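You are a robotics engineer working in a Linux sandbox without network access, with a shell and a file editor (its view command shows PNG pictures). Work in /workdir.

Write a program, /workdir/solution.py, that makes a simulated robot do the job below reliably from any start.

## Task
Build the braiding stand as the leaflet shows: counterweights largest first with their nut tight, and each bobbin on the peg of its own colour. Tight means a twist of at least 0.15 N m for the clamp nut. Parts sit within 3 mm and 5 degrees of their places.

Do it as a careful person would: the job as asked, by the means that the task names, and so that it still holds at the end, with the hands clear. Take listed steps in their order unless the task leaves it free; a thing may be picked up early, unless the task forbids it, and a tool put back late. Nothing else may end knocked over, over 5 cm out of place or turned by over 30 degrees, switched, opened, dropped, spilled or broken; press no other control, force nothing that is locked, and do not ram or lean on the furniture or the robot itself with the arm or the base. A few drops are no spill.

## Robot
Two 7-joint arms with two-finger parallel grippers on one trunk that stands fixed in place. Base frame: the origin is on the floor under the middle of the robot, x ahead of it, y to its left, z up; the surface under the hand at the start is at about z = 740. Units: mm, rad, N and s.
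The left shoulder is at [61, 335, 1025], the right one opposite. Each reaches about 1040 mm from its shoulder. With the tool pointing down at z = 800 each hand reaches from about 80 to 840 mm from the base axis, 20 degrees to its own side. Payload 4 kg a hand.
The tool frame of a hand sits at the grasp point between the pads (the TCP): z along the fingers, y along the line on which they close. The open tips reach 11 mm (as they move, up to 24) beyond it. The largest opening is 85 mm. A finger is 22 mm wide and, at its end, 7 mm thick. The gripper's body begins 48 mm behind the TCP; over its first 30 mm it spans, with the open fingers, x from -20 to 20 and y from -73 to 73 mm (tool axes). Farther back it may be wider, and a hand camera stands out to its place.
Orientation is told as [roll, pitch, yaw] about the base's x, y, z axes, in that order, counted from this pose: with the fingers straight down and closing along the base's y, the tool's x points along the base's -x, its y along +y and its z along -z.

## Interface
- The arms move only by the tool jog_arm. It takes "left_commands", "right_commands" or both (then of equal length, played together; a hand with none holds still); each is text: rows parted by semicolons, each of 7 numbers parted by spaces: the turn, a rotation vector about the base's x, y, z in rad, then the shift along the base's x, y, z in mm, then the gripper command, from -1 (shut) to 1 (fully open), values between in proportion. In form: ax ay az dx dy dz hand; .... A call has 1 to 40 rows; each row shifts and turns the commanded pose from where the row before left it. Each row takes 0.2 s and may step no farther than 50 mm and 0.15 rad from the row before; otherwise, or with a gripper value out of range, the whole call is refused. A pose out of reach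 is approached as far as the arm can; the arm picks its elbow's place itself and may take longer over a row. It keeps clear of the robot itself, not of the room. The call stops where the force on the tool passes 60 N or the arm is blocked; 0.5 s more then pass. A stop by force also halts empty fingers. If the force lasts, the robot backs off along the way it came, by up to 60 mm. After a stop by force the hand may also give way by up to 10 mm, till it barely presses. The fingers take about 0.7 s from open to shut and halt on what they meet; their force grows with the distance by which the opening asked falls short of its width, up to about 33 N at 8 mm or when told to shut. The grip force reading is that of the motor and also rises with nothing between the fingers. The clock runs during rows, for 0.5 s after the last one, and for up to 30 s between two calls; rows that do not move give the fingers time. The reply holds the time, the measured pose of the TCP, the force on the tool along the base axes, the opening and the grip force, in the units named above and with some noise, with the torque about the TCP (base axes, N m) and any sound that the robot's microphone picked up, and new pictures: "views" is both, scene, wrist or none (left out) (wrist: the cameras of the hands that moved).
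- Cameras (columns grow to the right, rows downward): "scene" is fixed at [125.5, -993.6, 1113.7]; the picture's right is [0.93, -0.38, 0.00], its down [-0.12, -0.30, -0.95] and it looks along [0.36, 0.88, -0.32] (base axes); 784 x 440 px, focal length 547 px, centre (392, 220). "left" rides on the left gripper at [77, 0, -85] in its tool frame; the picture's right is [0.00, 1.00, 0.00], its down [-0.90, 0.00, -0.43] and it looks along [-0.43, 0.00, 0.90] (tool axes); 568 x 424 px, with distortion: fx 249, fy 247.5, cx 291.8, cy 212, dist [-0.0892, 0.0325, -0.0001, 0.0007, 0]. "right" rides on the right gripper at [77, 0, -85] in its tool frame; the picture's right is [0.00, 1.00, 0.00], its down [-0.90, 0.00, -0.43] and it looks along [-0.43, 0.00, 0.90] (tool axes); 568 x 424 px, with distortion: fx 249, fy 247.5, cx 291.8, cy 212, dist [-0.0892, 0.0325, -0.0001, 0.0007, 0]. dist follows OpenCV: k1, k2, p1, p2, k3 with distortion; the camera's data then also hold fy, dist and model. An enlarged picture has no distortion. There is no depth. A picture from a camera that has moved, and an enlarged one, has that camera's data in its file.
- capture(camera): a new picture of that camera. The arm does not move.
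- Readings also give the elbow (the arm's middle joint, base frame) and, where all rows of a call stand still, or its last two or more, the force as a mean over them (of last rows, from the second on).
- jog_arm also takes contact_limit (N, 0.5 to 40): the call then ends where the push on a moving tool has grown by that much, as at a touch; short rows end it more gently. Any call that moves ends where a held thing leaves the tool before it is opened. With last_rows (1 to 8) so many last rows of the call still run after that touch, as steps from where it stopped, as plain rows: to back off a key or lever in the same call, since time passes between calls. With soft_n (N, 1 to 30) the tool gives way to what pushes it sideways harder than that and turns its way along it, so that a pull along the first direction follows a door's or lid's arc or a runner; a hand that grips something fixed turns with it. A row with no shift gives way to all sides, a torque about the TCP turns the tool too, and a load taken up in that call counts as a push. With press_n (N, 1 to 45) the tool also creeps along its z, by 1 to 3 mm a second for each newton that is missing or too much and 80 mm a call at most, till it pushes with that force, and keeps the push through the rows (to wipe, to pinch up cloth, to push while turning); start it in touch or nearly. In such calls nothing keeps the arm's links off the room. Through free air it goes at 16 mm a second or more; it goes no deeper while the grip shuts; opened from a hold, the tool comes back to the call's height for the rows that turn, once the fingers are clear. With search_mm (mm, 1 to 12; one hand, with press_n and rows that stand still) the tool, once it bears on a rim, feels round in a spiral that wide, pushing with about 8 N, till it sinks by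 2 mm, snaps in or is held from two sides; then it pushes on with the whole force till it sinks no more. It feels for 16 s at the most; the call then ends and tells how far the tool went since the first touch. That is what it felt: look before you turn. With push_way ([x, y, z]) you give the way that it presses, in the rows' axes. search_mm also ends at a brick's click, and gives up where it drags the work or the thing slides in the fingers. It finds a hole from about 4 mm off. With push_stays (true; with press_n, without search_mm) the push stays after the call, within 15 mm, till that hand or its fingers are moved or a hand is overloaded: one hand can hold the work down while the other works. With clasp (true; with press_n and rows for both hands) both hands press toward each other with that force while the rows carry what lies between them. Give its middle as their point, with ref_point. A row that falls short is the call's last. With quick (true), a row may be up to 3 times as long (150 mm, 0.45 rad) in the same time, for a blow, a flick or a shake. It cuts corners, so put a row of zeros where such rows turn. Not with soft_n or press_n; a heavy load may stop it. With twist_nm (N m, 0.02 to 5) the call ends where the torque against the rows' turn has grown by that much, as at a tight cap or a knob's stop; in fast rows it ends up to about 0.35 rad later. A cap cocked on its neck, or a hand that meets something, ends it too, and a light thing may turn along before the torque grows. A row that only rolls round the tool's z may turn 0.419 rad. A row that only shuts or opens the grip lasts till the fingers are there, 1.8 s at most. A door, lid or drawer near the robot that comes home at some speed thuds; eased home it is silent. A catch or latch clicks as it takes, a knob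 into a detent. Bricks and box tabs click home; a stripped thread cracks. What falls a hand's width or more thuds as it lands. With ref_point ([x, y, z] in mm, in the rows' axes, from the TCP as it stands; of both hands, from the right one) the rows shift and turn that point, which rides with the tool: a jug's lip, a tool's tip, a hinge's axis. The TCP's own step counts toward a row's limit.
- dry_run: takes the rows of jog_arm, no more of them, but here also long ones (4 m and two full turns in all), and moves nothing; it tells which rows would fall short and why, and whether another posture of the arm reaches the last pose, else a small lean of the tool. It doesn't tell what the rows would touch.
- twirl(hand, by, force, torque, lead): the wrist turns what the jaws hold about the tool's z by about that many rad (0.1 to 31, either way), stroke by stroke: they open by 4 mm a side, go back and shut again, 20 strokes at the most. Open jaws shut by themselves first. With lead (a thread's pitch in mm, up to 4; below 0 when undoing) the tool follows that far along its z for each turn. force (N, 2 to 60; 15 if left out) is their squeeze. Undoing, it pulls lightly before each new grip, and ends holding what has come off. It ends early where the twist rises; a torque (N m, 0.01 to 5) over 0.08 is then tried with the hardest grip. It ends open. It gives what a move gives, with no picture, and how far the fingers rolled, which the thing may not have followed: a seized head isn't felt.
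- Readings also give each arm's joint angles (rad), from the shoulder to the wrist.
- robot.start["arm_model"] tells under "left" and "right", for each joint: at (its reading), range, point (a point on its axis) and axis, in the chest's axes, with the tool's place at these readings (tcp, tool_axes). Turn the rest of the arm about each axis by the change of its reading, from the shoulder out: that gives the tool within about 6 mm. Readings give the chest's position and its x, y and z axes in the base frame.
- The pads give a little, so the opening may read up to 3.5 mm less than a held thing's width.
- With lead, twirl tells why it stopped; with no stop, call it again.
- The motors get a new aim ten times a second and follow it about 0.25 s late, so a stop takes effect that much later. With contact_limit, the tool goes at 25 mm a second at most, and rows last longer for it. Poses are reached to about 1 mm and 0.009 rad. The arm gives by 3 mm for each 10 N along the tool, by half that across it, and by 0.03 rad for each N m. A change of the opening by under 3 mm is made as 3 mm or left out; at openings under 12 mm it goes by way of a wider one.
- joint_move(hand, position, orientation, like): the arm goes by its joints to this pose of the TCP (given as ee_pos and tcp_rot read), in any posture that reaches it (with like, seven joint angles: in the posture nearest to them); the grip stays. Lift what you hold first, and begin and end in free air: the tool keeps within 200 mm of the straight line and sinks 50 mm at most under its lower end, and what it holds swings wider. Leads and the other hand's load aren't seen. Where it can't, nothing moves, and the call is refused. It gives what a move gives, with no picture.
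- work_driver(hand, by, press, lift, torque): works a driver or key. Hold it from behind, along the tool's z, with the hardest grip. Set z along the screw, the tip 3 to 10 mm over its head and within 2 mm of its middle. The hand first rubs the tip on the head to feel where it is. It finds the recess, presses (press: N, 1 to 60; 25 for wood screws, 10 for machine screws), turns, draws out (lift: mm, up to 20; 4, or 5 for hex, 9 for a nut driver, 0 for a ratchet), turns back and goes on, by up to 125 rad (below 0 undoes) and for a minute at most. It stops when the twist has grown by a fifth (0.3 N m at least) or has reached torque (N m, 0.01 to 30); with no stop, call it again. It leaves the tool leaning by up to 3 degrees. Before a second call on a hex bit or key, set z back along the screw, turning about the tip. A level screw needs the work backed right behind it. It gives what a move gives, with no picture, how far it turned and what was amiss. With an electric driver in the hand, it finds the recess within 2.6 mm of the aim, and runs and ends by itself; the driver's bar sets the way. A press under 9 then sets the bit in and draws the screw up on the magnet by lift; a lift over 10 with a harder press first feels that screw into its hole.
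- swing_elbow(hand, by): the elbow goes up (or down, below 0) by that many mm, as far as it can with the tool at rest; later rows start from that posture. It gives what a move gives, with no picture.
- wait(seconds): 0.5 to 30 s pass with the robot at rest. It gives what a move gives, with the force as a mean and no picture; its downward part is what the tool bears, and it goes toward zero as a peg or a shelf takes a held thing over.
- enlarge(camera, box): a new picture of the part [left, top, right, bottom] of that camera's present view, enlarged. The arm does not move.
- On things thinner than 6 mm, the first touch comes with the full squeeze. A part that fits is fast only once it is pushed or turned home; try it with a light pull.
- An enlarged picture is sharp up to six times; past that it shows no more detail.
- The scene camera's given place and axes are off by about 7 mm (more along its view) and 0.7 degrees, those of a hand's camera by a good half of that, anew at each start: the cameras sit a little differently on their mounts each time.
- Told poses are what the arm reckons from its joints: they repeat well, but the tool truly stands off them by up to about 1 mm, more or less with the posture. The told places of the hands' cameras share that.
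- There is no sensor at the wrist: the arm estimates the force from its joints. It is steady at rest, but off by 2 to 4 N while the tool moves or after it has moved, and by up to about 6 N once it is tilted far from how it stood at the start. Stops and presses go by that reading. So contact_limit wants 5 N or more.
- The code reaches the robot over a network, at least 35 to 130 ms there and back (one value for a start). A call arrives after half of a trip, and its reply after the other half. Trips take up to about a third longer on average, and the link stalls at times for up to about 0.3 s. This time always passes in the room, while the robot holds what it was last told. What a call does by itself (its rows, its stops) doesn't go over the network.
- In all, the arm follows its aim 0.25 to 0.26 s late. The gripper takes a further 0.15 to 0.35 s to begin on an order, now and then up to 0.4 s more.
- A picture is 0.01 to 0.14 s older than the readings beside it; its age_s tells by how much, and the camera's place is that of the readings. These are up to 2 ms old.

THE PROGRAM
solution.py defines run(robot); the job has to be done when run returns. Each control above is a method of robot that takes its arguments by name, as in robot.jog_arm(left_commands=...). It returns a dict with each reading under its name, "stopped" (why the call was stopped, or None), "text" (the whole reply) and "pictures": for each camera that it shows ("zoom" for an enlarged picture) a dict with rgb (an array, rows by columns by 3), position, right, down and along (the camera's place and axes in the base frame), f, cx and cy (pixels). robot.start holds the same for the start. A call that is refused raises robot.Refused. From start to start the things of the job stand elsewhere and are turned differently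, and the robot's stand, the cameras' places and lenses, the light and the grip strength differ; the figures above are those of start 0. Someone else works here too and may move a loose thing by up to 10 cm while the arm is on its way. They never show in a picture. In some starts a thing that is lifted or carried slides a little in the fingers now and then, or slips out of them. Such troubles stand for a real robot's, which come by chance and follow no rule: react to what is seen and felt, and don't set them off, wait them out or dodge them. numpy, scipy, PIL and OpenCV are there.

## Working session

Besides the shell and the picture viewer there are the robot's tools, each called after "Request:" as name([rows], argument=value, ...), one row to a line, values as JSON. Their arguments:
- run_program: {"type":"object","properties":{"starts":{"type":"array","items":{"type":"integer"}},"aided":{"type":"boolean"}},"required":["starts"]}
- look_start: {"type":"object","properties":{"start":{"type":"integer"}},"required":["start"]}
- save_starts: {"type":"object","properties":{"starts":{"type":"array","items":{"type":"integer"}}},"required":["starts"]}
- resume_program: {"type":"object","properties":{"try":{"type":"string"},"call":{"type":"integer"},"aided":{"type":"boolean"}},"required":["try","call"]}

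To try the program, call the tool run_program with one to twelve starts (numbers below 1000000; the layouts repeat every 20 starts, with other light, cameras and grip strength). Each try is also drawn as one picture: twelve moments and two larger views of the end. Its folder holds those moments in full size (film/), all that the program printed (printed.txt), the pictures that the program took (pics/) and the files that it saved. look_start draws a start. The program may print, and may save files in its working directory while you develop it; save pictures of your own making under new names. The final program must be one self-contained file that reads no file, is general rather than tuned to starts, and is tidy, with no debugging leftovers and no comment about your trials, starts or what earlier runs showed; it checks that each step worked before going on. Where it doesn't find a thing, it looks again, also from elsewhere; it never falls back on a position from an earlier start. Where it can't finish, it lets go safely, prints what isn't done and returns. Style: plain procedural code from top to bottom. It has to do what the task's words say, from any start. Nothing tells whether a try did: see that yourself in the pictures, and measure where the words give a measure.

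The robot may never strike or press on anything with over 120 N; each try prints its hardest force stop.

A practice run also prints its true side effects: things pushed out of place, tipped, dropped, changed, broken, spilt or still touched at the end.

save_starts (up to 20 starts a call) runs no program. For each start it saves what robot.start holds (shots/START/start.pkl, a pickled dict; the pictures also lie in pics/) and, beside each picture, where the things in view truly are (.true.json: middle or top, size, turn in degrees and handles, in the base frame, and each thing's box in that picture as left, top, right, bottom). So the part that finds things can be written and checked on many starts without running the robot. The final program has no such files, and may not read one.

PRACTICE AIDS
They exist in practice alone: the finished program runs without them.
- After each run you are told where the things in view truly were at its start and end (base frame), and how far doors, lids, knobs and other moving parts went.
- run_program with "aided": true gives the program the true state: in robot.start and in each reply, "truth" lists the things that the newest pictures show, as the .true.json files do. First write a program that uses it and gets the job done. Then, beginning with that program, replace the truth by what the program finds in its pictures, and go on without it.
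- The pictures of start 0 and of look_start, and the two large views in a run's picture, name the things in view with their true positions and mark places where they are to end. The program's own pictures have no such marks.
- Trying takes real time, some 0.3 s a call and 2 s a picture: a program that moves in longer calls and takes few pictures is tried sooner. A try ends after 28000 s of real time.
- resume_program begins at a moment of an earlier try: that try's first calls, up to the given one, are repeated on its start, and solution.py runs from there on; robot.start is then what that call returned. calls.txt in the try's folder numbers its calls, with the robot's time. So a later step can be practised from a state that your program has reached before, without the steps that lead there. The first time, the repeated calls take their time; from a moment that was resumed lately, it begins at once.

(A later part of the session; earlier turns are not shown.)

```bash
cd /workdir; cat dev/p3_world.py
```

```text
# ---------------------------------------------------------------- keeping track of the things
def list_jobs():
    """The steps in the leaflet's order. A seat is the place of the part's foot in the base's axes; the entry is how
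    far above it the part meets its rod, peg, hole or legs."""
    jobs = [(kind, kind, kind, (0, 0, 9.0 * k), ROD_HEIGHT - 9.0 * k) for k, kind in enumerate(WEIGHTS)]
    jobs += [("nut", "nut", "nut", (0, 0, 36.0), ROD_HEIGHT - 36.0)]
    jobs += [(f"leg {k + 1}", "leg", "leg", (*place, -TENON), TENON) for k, place in enumerate(LEG_PLACES)]
    jobs += [(f"rail {k + 1}", "rail", "rail", (0, y, LEG_SHOULDER - TENON), HEIGHT["leg"] - LEG_SHOULDER)
             for k, y in enumerate((42.0, -42.0))]
    jobs += [(colour + " bobbin", "bobbin", colour, (*peg_place(colour), 0.3), PEG_HEIGHT) for colour in BOBBIN_ORDER]
    jobs += [("top", "top", "top", (0, 0, HEIGHT["leg"] - TENON - SOCKET), SOCKET)]
    return [dict(zip(("name", "kind", "label", "seat", "entry"), job), turned=0.0) for job in jobs]


def has_gone(view, thing):
    """Whether the picture shows bare table where the thing was last seen."""
    kind = thing["kind"]
    if thing.get("fallen"):
        return False
    if kind == "rack":
        points = patch(-100, 100, -20, 20, RACK_HEIGHT, 20)
    elif kind == "leg":
        points = np.array([(0, 0, z) for z in range(40, 180, 15)])
    else:
        points = part_points(kind) * [0.7, 0.6 if kind == "rail" else 0.7, 0] + (HEIGHT[kind] - 2) * UP
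    points = placed_at([*thing["at"][:2], thing["yaw"]], points)
    if kind == "leg":
        wood, seen = share_at(view, "wood", points)
        return seen > 0.7 and wood < 0.15 and np.linalg.norm(view["origin"] - thing["at"]) < 500
    table, seen = share_at(view, "table", points)
    return seen > 0.7 and table > 0.5


def note_sightings(view):
    """Brings the list of loose things up to date with a picture."""
    things = [thing for thing in WORLD["loose"] if not has_gone(view, thing)]
    for part in find_parts(view):
        kind, weight = part["kind"], part["score"] ** 4
        votes = {kind: weight}
        if kind == "bobbin":
            colours = thread_votes(view, part["at"])
            votes = {colour: weight * (0.03 + count / (sum(colours.values()) + 8)) for colour, count in colours.items()}
        part["sharpness"] = weight / np.linalg.norm(view["origin"] - part["at"])
        near = {"top": 70, "rack": 60}.get(kind, 20)
        same = [thing for thing in things if apart(thing["at"], part["at"]) < near
                and (thing["kind"] == kind or not {kind, thing["kind"]} & {"top", "rack", "leg"})]
        if any(covers(thing, part["at"]) for thing in things if thing.get("fallen") or thing["kind"] == "top" != kind):
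            continue
        if not same:
            things.append({**part, "votes": votes})
            continue
        for label, vote in votes.items():
            same[0]["votes"][label] = same[0]["votes"].get(label, 0) + vote
        if part["sharpness"] > same[0]["sharpness"]:
            same[0].update(part, yaw=same[0]["yaw"] if kind == "top" else part["yaw"])
    WORLD["loose"] = things


def share_out():
    """Gives each open step the loose thing that fits it best; returns the pairs."""
    jobs, things = WORLD["jobs"], WORLD["loose"]
    votes = np.array([[thing["votes"].get(job["label"], 0) for thing in things] for job in jobs])
    votes = votes.reshape(len(jobs), len(things))
    pairs = [(jobs[i], things[k]) for i, k in zip(*linear_sum_assignment(-np.sqrt(votes))) if votes[i, k] > 0.015]
    for job, thing in pairs:
        thing["kind"] = job["kind"]
    return pairs


def forget(thing):
    WORLD["loose"] = [other for other in WORLD["loose"] if other is not thing]


def rule_out(label):
    """Forgets that things which no step wants for this label had ever looked like it."""
    wanted = [thing for job, thing in share_out() if job["label"] == label]
    for thing in WORLD["loose"]:
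        if not any(thing is other for other in wanted):
            thing["votes"].pop(label, None)


def axes_of(thing):
    """A thing's axes: it leans toward its yaw."""
    return turn_z(thing["yaw"]) @ turn_y(thing["lean"])


def seat_of(job):
    return {"kind": job["kind"], "at": on_base(*job["seat"]), "yaw": WORLD["base"][3], "lean": 0.0,
            "entry": job["entry"], "seated": True}


def columns_of(thing):
    """A thing as upright cylinders (x, y, radius, top)."""
    kind, at, axes = thing["kind"], thing["at"], axes_of(thing)
    if kind == "rack":
        return [(*(at + x * axes[:, 0])[:2], 29, at[2] + RACK_HEIGHT) for x in np.linspace(-85, 85, 7)]
    if kind == "rail":
        return [(*place[:2], 14, place[2]) for place in at + np.linspace([-36, 0, 14], [36, 0, 14], 7) @ axes.T]
    if thing["lean"]:
        middles = at + np.linspace(0, HEIGHT[kind], 2 + int(HEIGHT[kind] / 12))[:, None] * axes[:, 2]
        return [(*place[:2], RADIUS[kind], place[2] + RADIUS[kind]) for place in middles]
    if kind == "leg":
        return [(*at[:2], 10, at[2] + LEG_SHOULDER), (*at[:2], 7, at[2] + HEIGHT[kind])]
    return [(*at[:2], RADIUS[kind], at[2] + HEIGHT[kind])]


def covers(thing, place):
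    return any(apart(column, place) < column[2] + 8 for column in columns_of(thing))


def sure_things():
    """The loose things that are surely there."""
    wanted = [thing for _, thing in share_out()]
    return [thing for thing in WORLD["loose"] if thing["score"] > 0.65 or any(thing is other for other in wanted)]


def obstacles(but=None):
    """Everything that stands on the table, but for one loose thing and the leaflet, as upright cylinders."""
    x, y, deck, _ = WORLD["base"]
    columns = [(x, y, BASE_RADIUS, deck), (x, y, 3, deck + ROD_HEIGHT)]
    columns += [(*on_base(*peg_place(colour))[:2], 4, deck + PEG_HEIGHT) for colour in PATCHES]
    for thing in [seat_of(job) for job in WORLD["built"]] + sure_things():
        columns += columns_of(thing) if thing is not but else []
    return np.array(columns)


# ---------------------------------------------------------------- planning
# A pose is (x, y, z, yaw, tilt). The yaw counts on through whole turns, as the wrist does.
def raised(pose, height):
    return pose + [0, 0, height, 0, 0]


def all_axes(poses):
    return Rotation.from_euler("ZY", poses[:, 3:], degrees=True).as_matrix() @ TOOL_DOWN


def clearance(points, poses, columns):
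    """For each pose, the least distance between these points of the tool and the cylinders or the leaflet; it is
    below zero, too, where they would dip into the table."""
    cloud = (poses[:, None, :3] + points @ all_axes(poses).transpose(0, 2, 1)).astype(np.float32)
    low, high = cloud.min(1), cloud.max(1)
    least = np.where(low[:, 2] > WORLD["table"] - 4, 40.0, -5.0)
    for x, y, radius, top in columns:
        near = (low[:, 2] < top + 40) & (np.maximum(low[:, :2] - (x, y), (x, y) - high[:, :2]).max(1) < radius + 40)
        part = cloud[near]
        gaps = np.maximum(np.hypot(part[..., 0] - x, part[..., 1] - y) - radius, part[..., 2] - top)
        least[near] = np.minimum(least[near], gaps.min(1))
    if WORLD["leaflet"] is not None:
        x, y, yaw = WORLD["leaflet"]
        back, across, up = np.moveaxis((cloud - [x, y, WORLD["table"]]) @ turn_z(yaw), 2, 0)
        sine, cosine = heading(LEAFLET_LEAN)[1::-1]
        gaps = np.max([up * cosine - back * sine, abs(across) - LEAFLET_HALF_WIDTH, up - LEAFLET_LENGTH * sine - 3], 0)
        least = np.minimum(least, gaps.min(1) - 6)
    return least


def middle_yaw(hand, place):
    """The tool's yaw at this place with the wrist in the middle of its range."""
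    return bearing(np.asarray(place)[..., :3].T - SHOULDER[hand].reshape((3,) + (1,) * (np.ndim(place) - 1))) + 180


def wall(values, start, steep, end, weight=12.0):
    """A cost that rises gently from a start, steeply near the end of a range, and is infinite beyond it."""
    cost = weight * ramp(values, start, steep) ** 2 + 150 * ramp(values, steep, end)
    return np.where(ramp(values, steep, end) < 1, cost, np.inf)


def strain(hand, poses):
    """For each pose, a cost that grows as the arm nears a limit, the trunk, or a pose that it has failed to reach."""
    fingers = all_axes(poses)[:, :, 2]
    wrist = poses[:, :3] - WRIST_BACK * fingers
    length = np.linalg.norm(wrist - SHOULDER[hand], axis=1)
    ahead = (wrist - SHOULDER[hand]) / length[:, None]
    above = UP - ahead * ahead[:, 2:]
    above /= np.linalg.norm(above, axis=1, keepdims=True)
    cosine = np.clip((length ** 2 + FOREARM ** 2 - UPPER_ARM ** 2) / (2 * length * FOREARM), -1, 1)[:, None]
    bend = np.arccos(((cosine * ahead - np.sqrt(1 - cosine ** 2) * above) * fingers).sum(1).clip(-1, 1))
    lean = np.arccos(ahead[:, 2]) - np.arcsin(FOREARM / UPPER_ARM * np.sqrt(1 - cosine[:, 0] ** 2))
    cost = (wall(length, 690, 726, 731) + wall(length, 340, 288, 280) + wall(bend, 0.6, 0.31, 0.27)
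            + wall(bend, 1.75, 1.96, 2.0) + wall(abs(poses[:, 3] - middle_yaw(hand, wrist)), 110, 172, 180)
            + wall(wrist[:, 0], 220, 150, 130) + 20 * ramp(lean, 0.25, 0)
            + 20 * ramp(-SIDE[hand] * poses[:, 1], 60, 330))
    for missed in ARM[hand]["missed"]:
        cost += 200 * ramp(way_size(poses - missed), 70, 0)
    return np.where((poses[:, 4] > LEAST_TILT - 2) & (poses[:, 4] < MOST_TILT + 2), cost, np.inf)


def grip_width(kind, height=np.inf):
    """How wide a part is where it is gripped: the top by its ring, a leg by its thin end unless lower is asked."""
    return 60.5 if kind == "top" else 14.0 if kind == "leg" and height > LEG_SHOULDER else 2 * RADIUS[kind]


def open_gap(kind, seated=False):
    """How far the fingers open round a part: less on its seat, where its place is sure and room is scarce."""
    return grip_width(kind) + (7 if seated else 14)


def tcp_offset(kind, tilt, point, lowest):
    """Where the TCP is when the tilted fingers reach down to a height, with as much pad before a point as behind it."""
    cosine, sine = heading(max(abs(tilt), 0.01))[:2]
    depth, reach = point[2] - lowest, tip_reach(grip_width(kind))
    behind = depth * sine / cosine
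    before = min(depth * cosine / sine, 22 / cosine - behind)
    ahead = np.sign(tilt) * ((before - behind) / 2 - 11 * cosine + reach * sine)
    return point + [ahead, 0, 11 * sine + reach * cosine - depth]


def upright_grasps(kind, seated, fine):
    """The ways to grip an upright part: the tool's tilt and offset against it, the turns about it, and a cost."""
    tilts = [0, 4, -4, 8, -8, 14, -14, 20, 26, 32, 39, 46, 53, 60] + fine * [2, -2, 6, -6, 11, -11, 17, -17, -22, 56]
    tilts = [tilt for tilt in tilts if not seated or abs(tilt) <= {"nut": 0, "leg": 32, "rail": 14}.get(kind, 60)]
    places = {"nut": [(0, 0, 4, 0)], "leg": [(0, 0, 138, 0), (0, 0, 150, 6)],
              "top": [(0, 49.5, 2, 0), (0, -49.5, 2, 0)],
              "rail": [(0, 0, 1.5, 0), (6, 0, 1.5, 3), (-6, 0, 1.5, 3)],
              "bobbin": [(0, 0, 4, 0), (0, 0, 14, 3), (0, 0, 24, 9)]}.get(kind, [(0, 0, 1.2, 0)])
    turns = np.arange(0, 360, 180.0 if kind == "rail" else 5.0)
    for tilt, (ahead, aside, lowest, cost) in itertools.product(tilts, places):
        tips = lowest + 11 * abs(heading(tilt)[1])
        point = np.array([ahead, aside, min((tips + HEIGHT[kind]) / 2, HEIGHT[kind] - 2.5)])
        yield {"tilt": tilt, "offset": tcp_offset(kind, tilt, point, lowest), "turns": turns, "height": point[2],
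               "cost": cost + 0.6 * abs(tilt)}


def fallen_grasps(kind, thing, seated):
    """The same for a part that lies or leans: the fingers close across its axis. A leg that goes straight to its seat
    is held by its thin end, and so that the camera does not look along it."""
    heights = {"leg": (135, 120, 155) + (not seated) * (85, 65, 45, 28), "nut": (11,)}.get(kind, (HEIGHT[kind] / 2,))
    floor = HEIGHT[kind] / 2 * heading(thing["lean"])[0] - depth_below(kind, turn_y(thing["lean"]))
    for turn, height, depth in itertools.product((0, 180), heights, (12, 5)):
        lean = thing["lean"] * heading(turn)[0]
        tilts = lean + np.array([61, 25, 15, 0, -20, -30, -38]) if seated else np.array([0, 15, -15, 30, -30, 45, 60])
        toward_palm = np.outer([HEIGHT[kind] - height, -height], np.cos(np.radians(tilts - lean))).max(0)
        for tilt in tilts[(tilts > LEAST_TILT) & (tilts < MOST_TILT) & (toward_palm < 52)]:
            point, (sine, cosine) = turn_y(lean)[:, 2] * height, heading(tilt)[1::-1]
            lowest = max(floor + 1.5, point[2] - depth * cosine - 11 * abs(sine))
            yield {"tilt": tilt - lean, "offset": turn_y(-lean) @ tcp_offset(kind, tilt, point, lowest),
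                   "turns": np.array([turn]), "height": height,
                   "cost": 0.1 * abs(tilt) + 5 * ramp(tilt, -30, -40) + 12 - depth + 0.2 * abs(height - heights[0])}


def pose_costs(hand, thing, poses, rise, columns):
    """What each pose costs in room and reach, with the fingers open round a thing."""
    costs = (strain(hand, poses) + strain(hand, raised(poses, rise))) / 2
    good = np.isfinite(costs)
    if good.any():
        tilts = np.radians(poses[:, 4])
        tips = poses[:, 2] - tip_reach(grip_width(thing["kind"])) * np.cos(tilts) - 11 * abs(np.sin(tilts))
        higher = columns[columns[:, 3] > min(thing["at"][2] + 1, tips.min() - 0.5)]
        points = hand_points(open_gap(thing["kind"], thing.get("seated")), 9)
        costs[good] += wall(clearance(points, poses[good], higher), 14, 1, -2, 55)
    return costs


def grasp_costs(hand, grasp, thing, turns, rise, columns):
    """The tool's poses for a grasp at each turn against the thing's yaw, and what each costs."""
    middle = middle_yaw(hand, thing["at"])
    yaws, leans = middle + wrap(thing["yaw"] + turns - middle), thing["lean"] * np.cos(np.radians(turns))
    places = thing["at"] + Rotation.from_euler("ZY", np.c_[yaws, leans], degrees=True).apply(grasp["offset"])
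    poses = np.c_[places, yaws, grasp["tilt"] + leans]
    return poses, pose_costs(hand, thing, poses, rise, columns)


def lift_height(kind):
    return 24 + SLACK[kind]


def hover_height(goal):
    """How far above its goal a part is brought, and looked at, before it is lowered."""
    return goal["entry"] + HOVER + SLACK[goal["kind"]]


def grip_on(thing, position, axes):
    """A thing's place in the frame of a tool that grips it; the pads square it to themselves."""
    part = axes.T @ axes_of(thing)
    square = Rotation.align_vectors([part[:, 2] * [1, 0, 1]], [part[:, 2]])[0].as_matrix()
    return {"kind": thing["kind"], "foot": (thing["at"] - position) @ axes, "axes": square @ part, "looks": None}


def best_grasp(thing, goal, hands, columns, fine=False):
    """The cheapest grasp, with the poses in which it picks the thing up and puts it at the goal, or None."""
    kind, best = thing["kind"], {"cost": np.inf}
    grasps = fallen_grasps(kind, thing, goal["seated"]) if thing["lean"] else upright_grasps(kind, goal["seated"], fine)
    turns = np.arange(0, 360, 180.0 if kind == "rail" or goal["lean"] else 2.5 if fine else 5.0)
    for grasp, hand in itertools.product(sorted(grasps, key=lambda grasp: grasp["cost"]), hands):
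        if grasp["cost"] > best["cost"]:
            break
        puts, put_costs = grasp_costs(hand, grasp, goal, turns, hover_height(goal), columns)
        if grasp["cost"] + put_costs.min() >= best["cost"]:
            continue
        picks, pick_costs = grasp_costs(hand, grasp, thing, grasp["turns"], LOOK_HEIGHT, columns)
        change = abs(picks - pose_now(hand)) @ [0.01, 0.01, 0, 0.02, 0.1]
        pick_costs += change + 6 * ramp(change, 0.3, 0.8)
        costs = grasp["cost"] + pick_costs[:, None] + put_costs + 0.015 * abs(picks[:, None, 3] - puts[:, 3])
        if kind == "top" and goal["seated"]:
            costs[wrap(grasp["turns"][:, None] - turns, 180) != 0] = np.inf
        i, k = np.unravel_index(costs.argmin(), costs.shape)
        if costs[i, k] < best["cost"]:
            best = {"hand": hand, "grasp": grasp, "pick": picks[i], "put": puts[k], "cost": costs[i, k], "goal": goal}
    if best["cost"] > 110 and goal["seated"] and not fine:
        return best_grasp(thing, goal, hands, columns, True)
    return best if "hand" in best else None


def plan_move(thing, goal, hands=tuple(SIDE)):
    """The best way for one hand to take a loose thing to a goal, or None."""
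    columns = obstacles(thing)
    while plan := best_grasp(thing, goal, hands, columns):
        held = grip_on(thing, plan["pick"][:3], tool_axes(*plan["pick"][3:]))
        start, end = raised(plan["pick"], lift_height(held["kind"])), raised(plan["put"], hover_height(goal))
        if plan_route(plan["hand"], start, end, grip_width(held["kind"]), held, columns):
            return plan
        hands = [hand for hand in hands if hand != plan["hand"]]
    return None


def table_goals(kind, lean, yaw, columns):
    """Free places on the table where a part may be set down, upright or lying, the handiest first."""
    spots = np.array([(WORLD["edge"] + x, y, WORLD["table"]) for x in range(40, 340, 20) for y in range(-480, 481, 20)])
    room = (np.linalg.norm(spots[:, None, :2] - columns[:, :2], axis=2) - columns[:, 2]).min(1)
    room = np.minimum(room, spots[:, 0] - WORLD["edge"] - 15)
    room -= max(RADIUS[kind], 47 * (kind == "rail"), HEIGHT[kind] / 2 * bool(lean))
    costs = 0.4 * abs(spots[:, 1]) + 0.3 * abs(spots[:, 0] - 400) - 4 * np.minimum(room, 60)
    costs[room < 5] = np.inf
    offset = RADIUS[kind] * UP - HEIGHT[kind] / 2 * heading(yaw) if lean else 0
    goals = []
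    while len(goals) < 6 and np.isfinite(costs.min()):
        spot = spots[costs.argmin()]
        goals.append({"kind": kind, "at": spot + offset, "yaw": yaw, "lean": lean, "entry": 12.0, "seated": False})
        costs[np.linalg.norm(spots - spot, axis=1) < 70] = np.inf
    return goals


def plan_delivery(job, things):
    """How to bring one of the things to its seat or, where that is awkward, to a stop on the table on the way there."""
    kind, seat = job["kind"], seat_of(job)
    plan, thing = None, things[0]
    if not thing["lean"] or kind == "leg":
        plans = [(plan_move(other, seat), other) for other in things]
        plan, thing = min(plans, key=lambda pair: pair[0]["cost"] if pair[0] else np.inf)
        if plan and (plan["cost"] < 75 or kind == "leg" and thing["lean"] < 25 or thing.get("set down")):
            return plan, thing
    for lean, yaw in [(0.0, 0.0)] * (kind != "leg") + [(90.0, yaw) for yaw in (180.0, 120.0, 240.0) if thing["lean"]]:
        for stop in table_goals(kind, lean, yaw, obstacles(thing)):
            first = plan_move(thing, stop)
            if first and thing["lean"] and kind != "leg":
                return first, thing
            second = first and plan_move(stop, seat)
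            if second and (plan is None or max(first["cost"], second["cost"]) + 25 < plan["cost"]):
                return first, thing
            if second:
                break
    return plan, thing


def plan_step(job, things):
    """The plan for a step, or None, and the thing that it takes, a fallen one first."""
    groups = [[thing] for thing in things if thing.get("fallen")]
    for group in filter(None, groups + [[thing for thing in things if not thing.get("fallen")]]):
        plan, thing = plan_delivery(job, group)
        if plan:
            return plan, thing
    return None, things[0]


def plan_drag(thing):
    """A hand, a pose with its shut fingers on top of a hemmed-in part, and the shift that gives the part most room."""
    def room(by):
        gaps = np.linalg.norm(own[:, None, :2] + by[:2] - columns[:, :2], axis=2) - own[:, 2:3] - columns[:, 2]
        return min(gaps.min(), (own[:, 0] + by[0]).min() - WORLD["edge"] - 30, 30)

    kind, axes, own, columns = thing["kind"], axes_of(thing), np.array(columns_of(thing)), obstacles(thing)
    middle, depth = thing["at"] + HEIGHT[kind] / 2 * axes[:, 2], depth_below(kind, axes)
    columns, higher, options = *(columns[columns[:, 3] > middle[2] + z] for z in (5 - depth, 1 + depth)), []
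    by = max(circle(0 * UP, 40, 24)[0], key=lambda by: sum(room(share * by) for share in (0.25, 0.5, 0.75, 1)))
    for hand in SIDE:
        poses = np.array([(*(middle + depth * UP), middle_yaw(hand, middle) + twist, tilt)
                          for twist in range(-150, 151, 15) for tilt in (0, 15, -15, 30)])
        across, _, along = np.moveaxis(all_axes(poses), 2, 0)
        poses[:, :3] += 11 * np.sign(poses[:, 4:]) * across - tip_reach(0) * along
        gaps = np.min([clearance(hand_points(0, 9), poses + [*share * by, 0, 0], higher) for share in (0, 0.5, 1)], 0)
        costs = strain(hand, poses) + strain(hand, raised(poses, LOOK_HEIGHT)) + wall(gaps, 14, 1, -2, 55)
        costs += abs(poses[:, 4])
        options.append((costs.min(), hand, poses[costs.argmin()]))
    cost, hand, pose = min(options, key=lambda option: option[0])
    if not np.isfinite(cost):
        raise Trouble(f"no hand can get at the {kind}")
    return hand, pose, by


def carried_points(gap, held):
    """Points on a hand and on what it holds, be that in its place or slid down."""
    if held is None:
        return hand_points(gap, 12)
    part = part_points(held["kind"])
    slid = part[part[:, 2] == 0] - SLACK[held["kind"]] * UP
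    return np.vstack([hand_points(gap, 12), held["foot"] + np.vstack([part, slid]) @ held["axes"].T])


def way_size(change):
    """How far apart two poses are, a degree counting for 1.6 mm."""
    return np.hypot(np.linalg.norm(change[..., :3], axis=-1), 1.6 * np.linalg.norm(change[..., 3:], axis=-1))


def possible_ways(hand, start, goal):
    """Ways between two poses: straight, over the things at several levels, drawn in, and round the base."""
    def at(place, level, share):
        return np.array([*place[:2], level, *(start + share * (goal - start))[3:]])

    def drawn_in(pose, pull):
        inward = np.array([440, SIDE[hand] * 150]) - pose[:2]
        return pose[:2] + inward * min(1, pull / (np.linalg.norm(inward) + 1e-6))

    def from_base(radius, angle):
        return WORLD["base"][:2] + radius * heading(angle)[:2]

    ways = [[start, goal]]
    for rise in (0, 25, 50, 90, 140, 200, 270):
        level = max(start[2], goal[2]) + rise
        up, over = at(start, level, 0), at(goal, level, 1)
        for first, last in itertools.product((0, 70, 160, 280), repeat=2):
            middle = [at(drawn_in(start, first), level, 0), at(drawn_in(goal, last), level, 1)]
            ways.append([start, *middle, goal])
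            if first or last:
                ways += [[start, up, *middle, over, goal], [start, raised(start, 25), *middle, raised(goal, 25), goal]]
        outside = [from_base(max(185, apart(end, WORLD["base"])), bearing(end[:2] - WORLD["base"][:2]))
                   for end in (start, goal)]
        detours = [[at(from_base(radius, angle), level, 0.5)] for radius in (190, 260) for angle in range(60, 301, 30)]
        for vias in [[]] + detours if rise < 100 else []:
            ways.append([start, up, at(outside[0], level, 0), *vias, at(outside[1], level, 1), over, goal])
    return [np.array(way) for way in ways]


def plan_route(hand, start, goal, gap, held, columns):
    """The corners of a short way that keeps clear of the things, within reach, and low with a load; or None."""
    def effort(way):
        heights = np.maximum((way[1:, 2] + way[:-1, 2]) / 2 - max(start[2], goal[2]), 0)
        return (way_size(np.diff(way, axis=0)) * (1 + (held is not None) * heights / 100)).sum()

    points, ends = carried_points(gap, held), np.array([start, goal])
    end_room, best, best_cost = clearance(points, ends, columns), None, np.inf
    for way in sorted(possible_ways(hand, start, goal), key=effort):
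        if effort(way) > best_cost:
            break
        poses = np.vstack([np.linspace(a, b, 2 + int(way_size(b - a) / 14))[1:] for a, b in zip(way, way[1:])])
        needed = np.minimum((end_room - 3 + 0.1 * way_size((poses[:, None] - ends) * [1, 1, 0, 1, 1])).min(1), 3)
        cost = effort(way) + strain(hand, poses[min(2, len(poses) - 1):]).mean() * 5
        for share in range(min(3, len(poses))):
            if cost < best_cost:
                room = clearance(points, poses[share::3], columns)
                cost += 100 * (ramp(room, 24, 0) ** 2).sum() if (room > needed[share::3]).all() else np.inf
        if cost < best_cost:
            best, best_cost = way, cost
    return None if best is None else [b for a, b in zip(best, best[1:]) if way_size(b - a) > 0.01] or [goal]


def best_look(place, distance, earlier=()):
    """A hand and a pose in which its camera has a place in clear sight, from another side than in earlier views."""
    columns, sight, options = obstacles(), turn_y(-14)[:, 2], []
    for hand, length in itertools.product(SIDE, (distance, distance + 60, distance + 140)):
        poses = np.array([(0, 0, 0, middle_yaw(hand, place) + twist, tilt)
                          for twist in range(-150, 151, 30) for tilt in (-15, 0, 15, 30, 45)], float)
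        poses[:, :3] = place - all_axes(poses) @ (CAMERA_AT + length * sight)
        line = CAMERA_AT + np.linspace(0, length - 40, 25)[:, None] * sight
        costs = strain(hand, poses) + 0.2 * length + 0.01 * way_size(poses - pose_now(hand)) + 0.1 * abs(poses[:, 4])
        costs += 40 * ramp(clearance(line, poses, columns[columns[:, 3] > place[2] + 10]), 20, 0)
        costs[clearance(hand_points(85, 12), poses, columns) < 15] = np.inf
        for view in earlier:
            before = (place - view["origin"]) / np.linalg.norm(place - view["origin"])
            costs += 70 * ramp(all_axes(poses) @ sight @ before, 0.7, 1.0) + 10 * (hand != view["hand"])
        options.append((costs.min(), hand, poses[costs.argmin()]))
    cost, hand, pose = min(options, key=lambda option: option[0])
    if not np.isfinite(cost):
        raise Trouble(f"no hand can look at {np.round(place)}")
    return hand, pose
```

```bash
cd /workdir; cat dev/p4_motion.py; cat dev/hooks.py; cat dev/build.py; cat dev/x_drop.py; cat dev/sh.sh
```

```text
# ---------------------------------------------------------------- moving
def noted(reply):
    WORLD["reply"] = reply
    return reply


def tool_now(hand):
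    return measured_tool(WORLD["reply"], hand)


def pose_now(hand):
    position, axes = tool_now(hand)
    roll = np.degrees(WORLD["reply"][hand + "_joint angles"][6])
    about = middle_yaw(hand, position - WRIST_BACK * axes[:, 2]) - SIDE[hand] * roll
    yaw = about + wrap(bearing(axes[:, 1]) - 90 - about)
    return np.array([*position, yaw, np.degrees(np.arctan2(-axes[:, 2] @ heading(yaw), -axes[2, 2]))])


def rows_through(hand, corners, step, turn_step=8.2):
    """Rows (turn and shift) from where the tool stands through these poses, with a pause at each corner."""
    start, axes, rows = pose_now(hand), tool_now(hand)[1], []
    askew = Rotation.from_matrix(axes @ tool_axes(*start[3:]).T).as_rotvec()
    for corner in corners:
        change = corner - start
        turn = np.hypot(*change[3:]) + np.degrees(np.linalg.norm(askew))
        count = 1 + int(max(np.linalg.norm(change[:3]) / step, turn / turn_step))
        rows += [np.zeros(6)] if rows else []
        for share in np.arange(1, count + 1) / count:
            ahead = Rotation.from_rotvec(askew * (1 - share)).as_matrix() @ tool_axes(*(start + share * change)[3:])
            rows.append(np.r_[Rotation.from_matrix(ahead @ axes.T).as_rotvec(), change[:3] / count])
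            axes = ahead
        start, askew = corner, np.zeros(3)
    return rows


def commands(hand, rows):
    grip = min(ARM[hand]["gap"] / 42.5 - 1, 1)
    return {hand + "_commands": "; ".join(" ".join(f"{value:.5f}" for value in (*row, grip)) for row in rows)}


def release(hand):
    """Notes that the hand's part is out of the fingers, and not yet seen where it has come to rest."""
    ARM[hand]["held"] = None
    WORLD.update({"last seen": tool_now(hand)[0], "astray": True})


def play(robot, hand, rows, views="none", **options):
    """Plays rows with the hand's present grip, up to the first stop; returns the last reply."""
    for first in range(0, len(rows), 40):
        reply = noted(robot.jog_arm(**commands(hand, rows[first:first + 40]), **options,
                                    views=views if first + 40 >= len(rows) else "none"))
        if reply["stopped"]:
            break
    held = ARM[hand]["held"]
    if held is not None and reply[hand + "_finger_gap"] < grip_width(held["kind"]) - 6:
        release(hand)
        raise Trouble(f"the {held['kind']} has left the fingers")
    return reply


def move(robot, hand, corners, step=48.0, rest=0, **options):
    """Moves through poses and checks that the tool got there."""
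    step = step if ARM[hand]["held"] is None else min(step, 24.0)
    for way in (corners, corners[-1:]):
        reply = play(robot, hand, rows_through(hand, way, step) + [np.zeros(6)] * rest, **options)
        miss = pose_now(hand) - corners[-1]
        distance = np.linalg.norm(miss[:3])
        if not reply["stopped"] and distance < 6 and abs(wrap(miss[3:])).max() < 5:
            return reply
        if reply["stopped"] or distance > 30:
            break
    if not reply["stopped"]:
        ARM[hand]["missed"].append(corners[-1])
    raise Trouble(f"the {hand} arm stopped {distance:.0f} mm short: {reply['stopped']}")


def shift(robot, hand, by, step=25.0, **options):
    """Shifts the tool without turning it."""
    count = 1 + int(np.linalg.norm(by) / step)
    return play(robot, hand, [np.r_[0, 0, 0, np.divide(by, count)]] * count + [np.zeros(6)], **options)


def set_gap(robot, hand, gap, views="none"):
    """Opens or shuts the fingers and returns the opening that they reach."""
    ARM[hand]["gap"] = gap
    return play(robot, hand, [np.zeros(6)], views)[hand + "_finger_gap"]


def settle_arm(robot, hand, pose):
    """Takes the arm by its joints to a pose in free air, with the elbow up and the wrist unwound."""
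    middle = middle_yaw(hand, pose)
    first, last = -SIDE[hand] * np.radians([middle - 180, pose[3] - middle])
    like = [first - 0.15, 0.4, -0.25, 1.3, 0.1, 1.4, last]
    orientation = Rotation.from_matrix(tool_axes(*pose[3:]) @ TOOL_DOWN).as_euler("xyz")
    noted(robot.joint_move(hand=hand, position=list(pose[:3]), orientation=list(orientation), like=like))


def is_twisted(hand):
    """Whether the elbow has wandered so far round that a joint may soon meet its end."""
    angles = WORLD["reply"][hand + "_joint angles"]
    return angles[1] < -0.05 or abs(angles[2]) > 1.35


def falls_short(robot, hand, corners):
    reply = robot.dry_run(**commands(hand, rows_through(hand, corners, 250, 50)[:40]))
    return bool(reply.get(hand + " hand would fall short"))


def route_to(hand, goal):
    way = plan_route(hand, pose_now(hand), goal, WORLD["reply"][hand + "_finger_gap"], ARM[hand]["held"], obstacles())
    if way is None:
        ARM[hand]["missed"] += [goal] * (goal is not HOME[hand])
        raise Trouble(f"the {hand} arm has no free way to {np.round(goal[:3])}")
    return way


def park(robot, hand):
    """Takes a hand out of the other's way and sets its arm straight."""
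    if np.linalg.norm(pose_now(hand) - HOME[hand]) > 30:
        way = route_to(hand, HOME[hand])
        if falls_short(robot, hand, way):
            noted(robot.swing_elbow(hand=hand, by=150))
        move(robot, hand, way)
    if is_twisted(hand):
        settle_arm(robot, hand, HOME[hand])


def make_room(robot, hand):
    """Gets a hand ready for work: the other one aside and its own arm straight."""
    park(robot, OTHER[hand])
    if is_twisted(hand):
        park(robot, hand)


def travel(robot, hand, pose, onward=()):
    """Goes to a pose round the things in the way, in a posture that reaches the onward poses too."""
    way = route_to(hand, pose)
    if falls_short(robot, hand, [*way, *onward]):
        noted(robot.swing_elbow(hand=hand, by=150))
        if falls_short(robot, hand, [*way, *onward]):
            park(robot, hand)
            settle_arm(robot, hand, HOME[hand])
            way = route_to(hand, pose)
    move(robot, hand, way)


def picture_of(reply, hand):
    return make_view(reply, hand, reply["pictures"][hand])


def look_from(robot, hand, pose, onward=()):
    """Goes to a pose and takes a picture there with the hand's camera; empty fingers open out of its sight."""
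    if ARM[hand]["held"] is None:
        make_room(robot, hand)
    travel(robot, hand, pose, onward)
    set_gap(robot, hand, 85.0 if ARM[hand]["held"] is None else 0.0, "wrist")
    return picture_of(WORLD["reply"], hand)


def glance_from(robot, hand, pose):
    """The same, straight through free air."""
    return picture_of(move(robot, hand, [pose], rest=2, views="wrist"), hand)


# ---------------------------------------------------------------- looking round
def calibration_poses(hand):
    """Four poses that look at the base from all round."""
    poses = []
    for twist, tilt in ((-140, -10), (-60, 14), (30, 18), (115, -5)):
        yaw = middle_yaw(hand, WORLD["base"]) - SIDE[hand] * twist
        pose = np.array([*(WORLD["base"][:3] - tool_axes(yaw, tilt) @ [-17, 0, 184]), yaw, tilt])
        pose[2] = max(pose[2], WORLD["table"] + 215)
        while not strain(hand, pose[None])[0] < 25 and pose[0] > 300:
            pose[:2] += 5 * heading(middle_yaw(hand, pose))[:2]
        poses.append(pose)
    return poses


def calibrate(hand, views):
    """Finds how the hand's camera sits on its mount, together with the base's pose."""
    guess = [*WORLD["base"][:2], WORLD["table"] + BASE_HEIGHT, WORLD["base"][3], 0, 0, 0, 0, 0, 0]
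    numbers, on_edge, _ = fit_outline(views, lambda numbers, _: base_outline(numbers[:4]), guess,
                                      [30, 30, 0.02, 10, 8, 8, 8, 12, 12, 12], (14, 9, 6, 4, 2.5),
                                      lambda numbers, view: mounted(view, numbers[4:]))
    if on_edge < 0.6:
        raise Trouble(f"the {hand} camera's pictures do not fit the base")
    WORLD["base"] = numbers[:4]
    ARM[hand].update(mount=numbers[4:], calibrated=True)


def survey_pose(hand, x, y, tilt):
    place = np.array([x, SIDE[hand] * y, WORLD["table"] + 345])
    return np.array([*place, 180 + SIDE[hand] * 8, tilt])


def survey(robot):
    """Unwinds both arms, finds the base, calibrates both cameras on it and lists what lies on the table."""
    views = []
    for hand in SIDE:
        play(robot, hand, rows_through(hand, [raised(pose_now(hand), WORLD["table"] + 360 - pose_now(hand)[2])], 48))
    for hand in sorted(SIDE, key=lambda hand: -abs(pose_now(hand)[1])):
        settle_arm(robot, hand, HOME[hand])
    for hand in SIDE:
        views += [glance_from(robot, hand, survey_pose(hand, *spot)) for spot in SURVEY_SPOTS[:2]]
        move(robot, hand, [HOME[hand]])
    WORLD["base"] = find_base(views)
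    for hand, spot in [(hand, spot) for spot in SURVEY_SPOTS[2:] for hand in SIDE]:
        if WORLD["base"] is None:
            views.append(glance_from(robot, hand, survey_pose(hand, *spot)))
            move(robot, hand, [HOME[hand]])
            WORLD["base"] = find_base(views)
    if WORLD["base"] is None:
        raise Trouble("the base is not in sight")
    for hand in SIDE:
        poses = calibration_poses(hand)
        move(robot, hand, [raised(poses[0], 60)])
        views += [glance_from(robot, hand, pose) for pose in poses]
        move(robot, hand, [raised(poses[-1], 40), HOME[hand]])
        settle_arm(robot, hand, HOME[hand])
        calibrate(hand, [view for view in views if view["hand"] == hand])
    views = [picture_of(view["reply"], view["hand"]) for view in views]
    WORLD.update(leaflet=find_leaflet(views), edge=find_table_edge(views))
    for view in views:
        note_sightings(view)


def known_things():
    return [seat_of(job) for job in WORLD["built"]] + sure_things()


def look_closely(robot, job, place):
    """Looks from two or three sides at a place where a part may have fallen; returns the part if it is there."""
    views, thing = [], {"score": 0.0}
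    while len(views) < 3 and thing["score"] < 0.6:
        views.append(unexplained(look_from(robot, *best_look(place, 215, views)), job, known_things()))
        if len(views) > 1:
            thing = fit_fallen(views, job["kind"], place, obstacles())
            continue
        near = [other for other in stray_places(views[0], job) if apart(other, place) < 40 + HEIGHT[job["kind"]] / 4]
        if not near:
            break
        place = near[0]
    return thing if thing["score"] > 0.45 else None


def seek_fallen(robot, job, view):
    """Follows up what a wide view shows of a part that may have fallen, and notes the part if it is found."""
    def visits(place):
        return sum(apart(place, other) < 30 for other in WORLD["searched"])

    places = [place for place in stray_places(unexplained(view, job, known_things()), job) if visits(place) < 4]
    for place in sorted(places, key=visits)[:3]:
        WORLD["searched"].append(place)
        thing = look_closely(robot, job, place)
        if thing:
            for other in WORLD["loose"]:
                if other["score"] < 0.65 and covers(thing, other["at"]):
                    forget(other)
            WORLD["loose"].append({**thing, "sharpness": np.inf, "votes": {job["label"]: 2.0}, "fallen": True})
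            return


def loose_parts(robot, job):
    """The loose things that may serve for a step. While one is missing, it is sought where it was last seen, and then
    all over the table."""
    def found(least=0.0):
        return [thing for other, thing in share_out() if other["label"] == label and thing["votes"][label] > least]

    label, views = job["label"], []
    needed = sum(other["label"] == label for other in WORLD["jobs"])
    spots = [(hand, survey_pose(hand, *spot)) for spot in SURVEY_SPOTS for hand in SIDE]
    for spot in [None, None] * (WORLD["last seen"] is not None) + spots:
        if len(found(0.1 if views and spot is None else 0.0)) >= needed and not WORLD["astray"]:
            break
        spot = spot or best_look(np.array([*WORLD["last seen"][:2], WORLD["table"] + 20]), 300, views)
        views.append(look_from(robot, *spot))
        note_sightings(views[-1])
        if len(found(0.1)) < needed or WORLD["astray"] and job["kind"] == "leg":
            seek_fallen(robot, job, views[-1])
        WORLD["astray"] = False
    if not found():
        raise Trouble(f"the {job['name']} is not in sight")
    return found()


# ================================================================ DEV HOOKS
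import pickle, traceback, time, base64, zlib, os, sys
np.set_printoptions(precision=1, suppress=True, linewidth=220)
_LOG, _N, _T = [], [0], {}
_TXT = open("dev.txt", "w"); _p0 = print
def dp(*a):
    _p0(f"[{_N[0]} t{WORLD.get('reply', {}).get('t', 0):.0f}]", *a, file=_TXT, flush=True)
class _Robot:
    def __init__(s, r): s._r, s.start, s.Refused = r, r.start, r.Refused
    def __getattr__(s, name):
        def f(**k):
            _N[0] += 1
            r = getattr(s._r, name)(**k)
            h = k.get("hand") or ("left" if "left_commands" in k else "right")
            opts = {a: b for a, b in k.items() if "commands" not in a and a not in ("views", "like", "position", "orientation")}
            if h + "_ee_pos" in r:
                dp("   ", name, h[0], len(k.get(h + "_commands", "").split(";")), opts or "", np.array(r[h + "_ee_pos"]), "F", np.array(r[h + "_wrist_force"]), "gap", r[h + "_finger_gap"], "q", np.array(r[h + "_joint angles"]), (r["stopped"] or "").split("; the commanded")[0].replace("the force on the tool changed by as much as was asked", "TOUCH"))
            extra = [l for l in r["text"].split("\n") if l and not l.startswith(("t:", "left_", "right_", "chest", "truth", "stopped")) and "joints allow" not in l]
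            if extra and (name != "dry_run" or any("fall short" in a for a in r)) and (name != "jog_arm" or r["stopped"] or k.get("views") == "none"): dp("      text:", " | ".join(extra)[:600])
            rec = {a: b for a, b in r.items() if a != "pictures"}
            rec["pictures"] = {a: {**b, "rgb": np.asarray(b["rgb"], np.uint8)} for a, b in r.get("pictures", {}).items()}
            if rec["pictures"]: _LOG.append((_N[0], name, rec))
            for t in r.get("truth", []) or []: _T[t["name"], tuple(t["centre"])] = t
            return r
        return f
def _wrap(name, after=None, before=None):
    g = globals(); f = g[name]
    def w(*a, **k):
        if before: before(*a, **k)
        t0 = time.process_time(); r = f(*a, **k)
        if after: after(r, time.process_time() - t0, *a, **k)
        return r
    g[name] = w
def _draw(view, outline, tag):
    im = np.asarray(view["reply"]["pictures"][view["hand"]]["rgb"], np.uint8)[..., ::-1].copy()
    im[view["free"] == 0] = im[view["free"] == 0] // 2 + np.array([50, 0, 0], np.uint8)
    px = project(view, outline); k = 2
    lo = np.clip(px.min(0) - 50, 0, [500, 380]).astype(int); hi = np.clip(px.max(0) + 50, lo + 20, [568, 424]).astype(int)
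    k = int(np.clip(560 / (hi - lo).max(), 1, 4))
    im = cv2.resize(im[lo[1]:hi[1], lo[0]:hi[0]], None, fx=k, fy=k, interpolation=cv2.INTER_CUBIC)
    for p in (px - lo + 0.5) * k - 0.5:
        if abs(p).max() < 4000: cv2.circle(im, (int(p[0] * 16), int(p[1] * 16)), 12, (255, 0, 255), -1, cv2.LINE_AA, 4)
    cv2.imwrite(f"fit_{_N[0]:03d}_{tag}.jpg", im, [1, 92])
def _after_fit(r, dt, view, kind, foot, axes, *a):
    fr = turn_z(bearing(view["tool"][1][:, 1]) - 90)
    dp("fit", kind, "foot", r[0], "d", (r[0] - foot) @ fr, "rot", np.degrees(Rotation.from_matrix(r[1] @ axes.T).as_rotvec()) @ fr, "edge %.2f cpu %.1f" % (r[2], dt))
    _draw(view, r[0] + part_outline(kind, (view["origin"] - r[0]) @ r[1])[0] @ r[1].T, kind.replace(" ", ""))
_wrap("fit_part", _after_fit)
_B = [None]
_wrap("refit_base", lambda r, dt, view, *a, **k: dp("base", r, np.round(WORLD["base"], 2).tolist(), "d", np.round(WORLD["base"] - _B[0], 2).tolist()), lambda *a, **k: _B.__setitem__(0, WORLD["base"].copy()))
_wrap("calibrate", lambda r, dt, h, v: dp("calibrate", h, WORLD["base"], ARM[h]["mount"]))
_wrap("plan_drag", lambda r, dt, th: dp("DRAG", *r))
_wrap("plan_step", lambda r, dt, job, th: r[0] and dp("plan", job["name"], r[0]["hand"], r[0]["grasp"]["tilt"], r[0]["grasp"]["offset"], r[0]["pick"], r[0]["put"], "cost %.0f" % r[0]["cost"], "" if r[0]["goal"]["seated"] else "RELAY", "cpu %.1f" % dt))
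_wrap("route_to", lambda r, dt, h, g: (len(r) > 1 or dt > 1) and dp("route", len(r), np.array(r)[:, 2], "cpu %.1f" % dt))
_H = [None]
def _near_truth(v, mid, reach=30):
    ts = sorted(v["reply"].get("truth") or [], key=lambda t: np.linalg.norm(t["centre"] - mid))
    return ts[0] if ts and np.linalg.norm(ts[0]["centre"] - mid) < reach else None
def _held_truth(r, dt, v):
    kind, foot, axes = held_part(v["hand"]); h = ARM[v["hand"]]["held"]
    mid = foot + axes[:, 2] * HEIGHT[kind] / 2; t = _near_truth(v, mid)
    fr = turn_z(bearing(v["tool"][1][:, 1]) - 90)
    dp("held", r, *(("SLID", h["foot"] - _H[0]) if abs(h["foot"] - _H[0]).max() > 0 else ()), "lean %.1f" % np.degrees(np.arccos(min(1, axes[2, 2]))), *(("TRUE d", (t["centre"] - mid) @ fr, "tilt", t.get("tilt")) if t else ()), "cpu %.1f" % dt)
_wrap("measure_held", _held_truth, lambda v: _H.__setitem__(0, ARM[v["hand"]]["held"]["foot"].copy()))
_wrap("stray_places", lambda r, dt, v, job: dp("stray", np.array(r).round().tolist()))
_wrap("best_look", lambda r, dt, p, *a: dp("look at", p, r[0], r[1]))
def _fallen(r, dt, views, kind, near, columns):
    mid = r["at"] + axes_of(r)[:, 2] * HEIGHT[kind] / 2; t = _near_truth(views[-1], mid, 60)
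    dp("FALLEN", kind, "mid", mid, "yaw %.0f lean %.0f score %.2f cpu %.1f" % (r["yaw"], r["lean"], r["score"], dt), *(("TRUE d", t["centre"] - mid, t["name"], "tilt", t.get("tilt")) if t else ()))
    for k, v in enumerate(views): _draw(v, mid + facets(kind)[0] @ axes_of(r).T, f"fallen{k}")
_wrap("fit_fallen", _fallen)
_wrap("falls_short", lambda r, dt, *a: r and dp("WOULD FALL SHORT"))
_wrap("lower", lambda r, dt, robot, h, l: dp("lowered, left %.1f" % r, "foot off", (held_part(h)[1] - seat_of(WORLD["jobs"][0])["at"]) @ turn_z(pose_now(h)[3])))
_wrap("is_seated", lambda r, dt, v, j, *a: dp("seated", j["name"], r))
def print(*a, _p=print):
    _p(*a); dp("PRINT", *a)
def _state():
    return pickle.dumps(({k: v for k, v in WORLD.items() if k != "reply"}, ARM))
def _ckpt(robot, job):
    dp("==== STEP", job["name"]); open(f"state_{_N[0]:03d}.pkl", "wb").write(_state())
_wrap("pick_up", None, _ckpt)
_wrap("survey", lambda r, dt, robot: dp("survey cpu %.0f" % dt, WORLD["leaflet"], "edge", WORLD["edge"], [(j["label"], *np.round(t["at"][:2]).astype(int).tolist(), round(float(t["votes"][j["label"]]), 1)) for j, t in share_out()], len(WORLD["loose"])))
_run = run
def run(robot):
    robot = _Robot(robot)
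    try:
        if _RESUME:
            _N[0], blob = _RESUME
            w, a = pickle.loads(zlib.decompress(base64.b64decode(blob))); WORLD.update(w, reply=robot.start); ARM.update(a)
            globals()["begin"] = lambda robot: True
        globals()["_START"] = robot.start; exec(_EXTRA, globals())
        _run(robot)
    except BaseException as e:
        dp(traceback.format_exc()); print("EXC", repr(e)[:200])
    finally:
        dp("END calls", _N[0], "cpu %.0f" % time.process_time())
        pickle.dump(_LOG, open("log.pkl", "wb")); open("state_end.pkl", "wb").write(_state())
"""build.py [clean] | [resume RUN CALL] [extra FILE]"""
import sys,glob,base64,zlib
a=sys.argv[1:]
src=''.join(open(f).read().rstrip('\n')+'\n\n\n' for f in sorted(glob.glob('/workdir/dev/p[0-9]_*.py'))).rstrip('\n')+'\n'
open('/workdir/dev/lib.py','w').write(src)
if 'clean' not in a:
    res=None; extra=''
    if 'resume' in a:
        run,call=a[a.index('resume')+1:][:2]
        res=(int(call),base64.b64encode(zlib.compress(open(f'/workdir/runs/{run}/state_{int(call):03d}.pkl','rb').read())).decode())
    if 'extra' in a: extra=open(a[a.index('extra')+1]).read()
    src+=open('/workdir/dev/hooks.py').read()+f'_RESUME={res!r}\n_EXTRA={extra!r}\n'
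open('/workdir/solution.py','w').write(src)
compile(src,'solution.py','exec'); print('built',src.count('\n'),'lines')
_rng = np.random.default_rng(int(abs(sum(_START["left_ee_pos"])) * 10) + _SEED)
_dropped = set()
_play0 = play
def play(robot, hand, rows, views="none", **options):
    held = ARM[hand]["held"]; job = WORLD["jobs"][0] if WORLD.get("jobs") else None
    if held is not None and len(rows) > 6 and not options and job["name"] not in _dropped and np.hypot(*np.sum(rows, 0)[3:5]) > 60:
        _dropped.add(job["name"])
        if _rng.random() < _DROP.get(job["kind"], 0):
            k = int(_rng.integers(1, min(len(rows) - 2, 34))) if _rng.random() < 0.5 else int(_rng.integers(1, min(len(rows) - 2, 9)))
            first = commands(hand, rows[:k])[hand + "_commands"]
            ARM[hand]["gap"] = min(85, grip_width(job["kind"]) + 16)
            second = commands(hand, rows[k:k + 3])[hand + "_commands"]
            noted(robot.jog_arm(**{hand + "_commands": first + "; " + second}, views="none"))
            dp("DROP INJECTED", job["name"], k, "of", len(rows))
            ARM[hand]["gap"] = 0.0
            return _play0(robot, hand, [np.zeros(6)])
    return _play0(robot, hand, rows, views, **options)
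_list0 = list_jobs
def list_jobs():
    return [job for job in _list0() if job["kind"] in _KINDS]
#!/bin/bash
# sh.sh RUN FROM TO : compact log
awk -v a=$2 -v b=$3 '{n=substr($1,2)+0} n>=a && n<=b' /workdir/runs/$1/dev.txt | sed -E 's/ q \[[^]]*\]//; s/ +/ /g; s/\[ /[/g; s/ cpu [0-9.]+//; s/jog_arm/j/; s/stopped in row/row/; s/\((left|right) hand\)//; s/; the commanded.*//; s/contact_limit/cl/; s/ t[0-9]+\]/]/' | grep -v -E "^\[[0-9]+\] j . 1 " | cut -c1-${4:-170}
```

```bash
cd /workdir; ls runs/022_start9/state_* | tr '\n' ' '; python3 dev/build.py resume 022_start9 135
```

```text
runs/022_start9/state_024.pkl runs/022_start9/state_040.pkl runs/022_start9/state_067.pkl runs/022_start9/state_082.pkl runs/022_start9/state_106.pkl runs/022_start9/state_122.pkl runs/022_start9/state_135.pkl runs/022_start9/state_149.pkl runs/022_start9/state_152.pkl runs/022_start9/state_155.pkl runs/022_start9/state_158.pkl runs/022_start9/state_161.pkl runs/022_start9/state_164.pkl runs/022_start9/state_167.pkl runs/022_start9/state_170.pkl runs/022_start9/state_173.pkl runs/022_start9/state_176.pkl runs/022_start9/state_179.pkl runs/022_start9/state_182.pkl runs/022_start9/state_end.pkl built 2136 lines
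```

Request:
resume_program(try="022_start9", call=135, aided=true)

```text
start 9: the program ran to its end; ended at 835 s after 245 calls; force stops 0; side effects: none; picture: runs/024_start9/film.png
truly, at the start (base frame, mm): round stand base middle [506.0, 82.0, 776.0], turned -89.0 degrees; largest counterweight middle [639.0, -333.0, 744.0], turned -117.0 degrees; large counterweight middle [441.0, -335.0, 744.0], turned 40.0 degrees; small counterweight middle [519.0, -368.0, 744.0], turned 111.0 degrees; smallest counterweight middle [462.0, -105.0, 744.0], turned -24.0 degrees; stand leg middle [621.0, -91.0, 835.0], turned -82.0 degrees; stand leg middle [628.0, -145.0, 835.0], turned -82.0 degrees; stand leg middle [636.0, -198.0, 835.0], turned -82.0 degrees; stand leg middle [643.0, -252.0, 835.0], turned -82.0 degrees; leg rail middle [478.0, -251.0, 747.0], turned -70.0 degrees; leg rail middle [314.0, 15.0, 747.0], turned -164.0 degrees; weighted bobbin middle [429.0, 356.0, 759.0], turned 91.0 degrees; weighted bobbin middle [366.0, 259.0, 759.0], turned 146.0 degrees; weighted bobbin middle [429.0, 532.0, 759.0], turned 19.0 degrees; weighted bobbin middle [347.0, 521.0, 759.0], turned -146.0 degrees; weighted bobbin middle [607.0, 572.0, 759.0], turned 49.0 degrees
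truly, at the end (base frame, mm): round stand base middle [506.0, 82.0, 776.0], turned -89.0 degrees; largest counterweight middle [639.0, -333.0, 744.0], turned -117.0 degrees; large counterweight middle [441.0, -335.0, 744.0], turned 40.0 degrees; small counterweight middle [519.0, -368.0, 744.0], turned 111.0 degrees; smallest counterweight middle [462.0, -105.0, 744.0], turned -24.0 degrees; stand leg middle [472.0, 123.0, 840.0], turned -81.0 degrees; stand leg middle [474.0, 39.0, 840.0], turned -68.0 degrees; stand leg middle [540.0, 40.0, 840.0], turned -124.0 degrees; stand leg middle [538.0, 124.0, 840.0], turned -17.0 degrees; leg rail middle [507.0, 40.0, 856.0], turned -89.0 degrees; leg rail middle [506.0, 124.0, 856.0], turned -89.0 degrees; weighted bobbin middle [429.0, 356.0, 759.0], turned 91.0 degrees; weighted bobbin middle [366.0, 259.0, 759.0], turned 146.0 degrees; weighted bobbin middle [429.0, 532.0, 759.0], turned 19.0 degrees; weighted bobbin middle [347.0, 521.0, 759.0], turned -146.0 degrees; weighted bobbin middle [607.0, 572.0, 759.0], turned 49.0 degrees
leg 4: the fingers shut to 0.0 mm on the leg 4
leg 4: the fingers shut to 0.0 mm on the leg 4
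The braiding stand is built.
```

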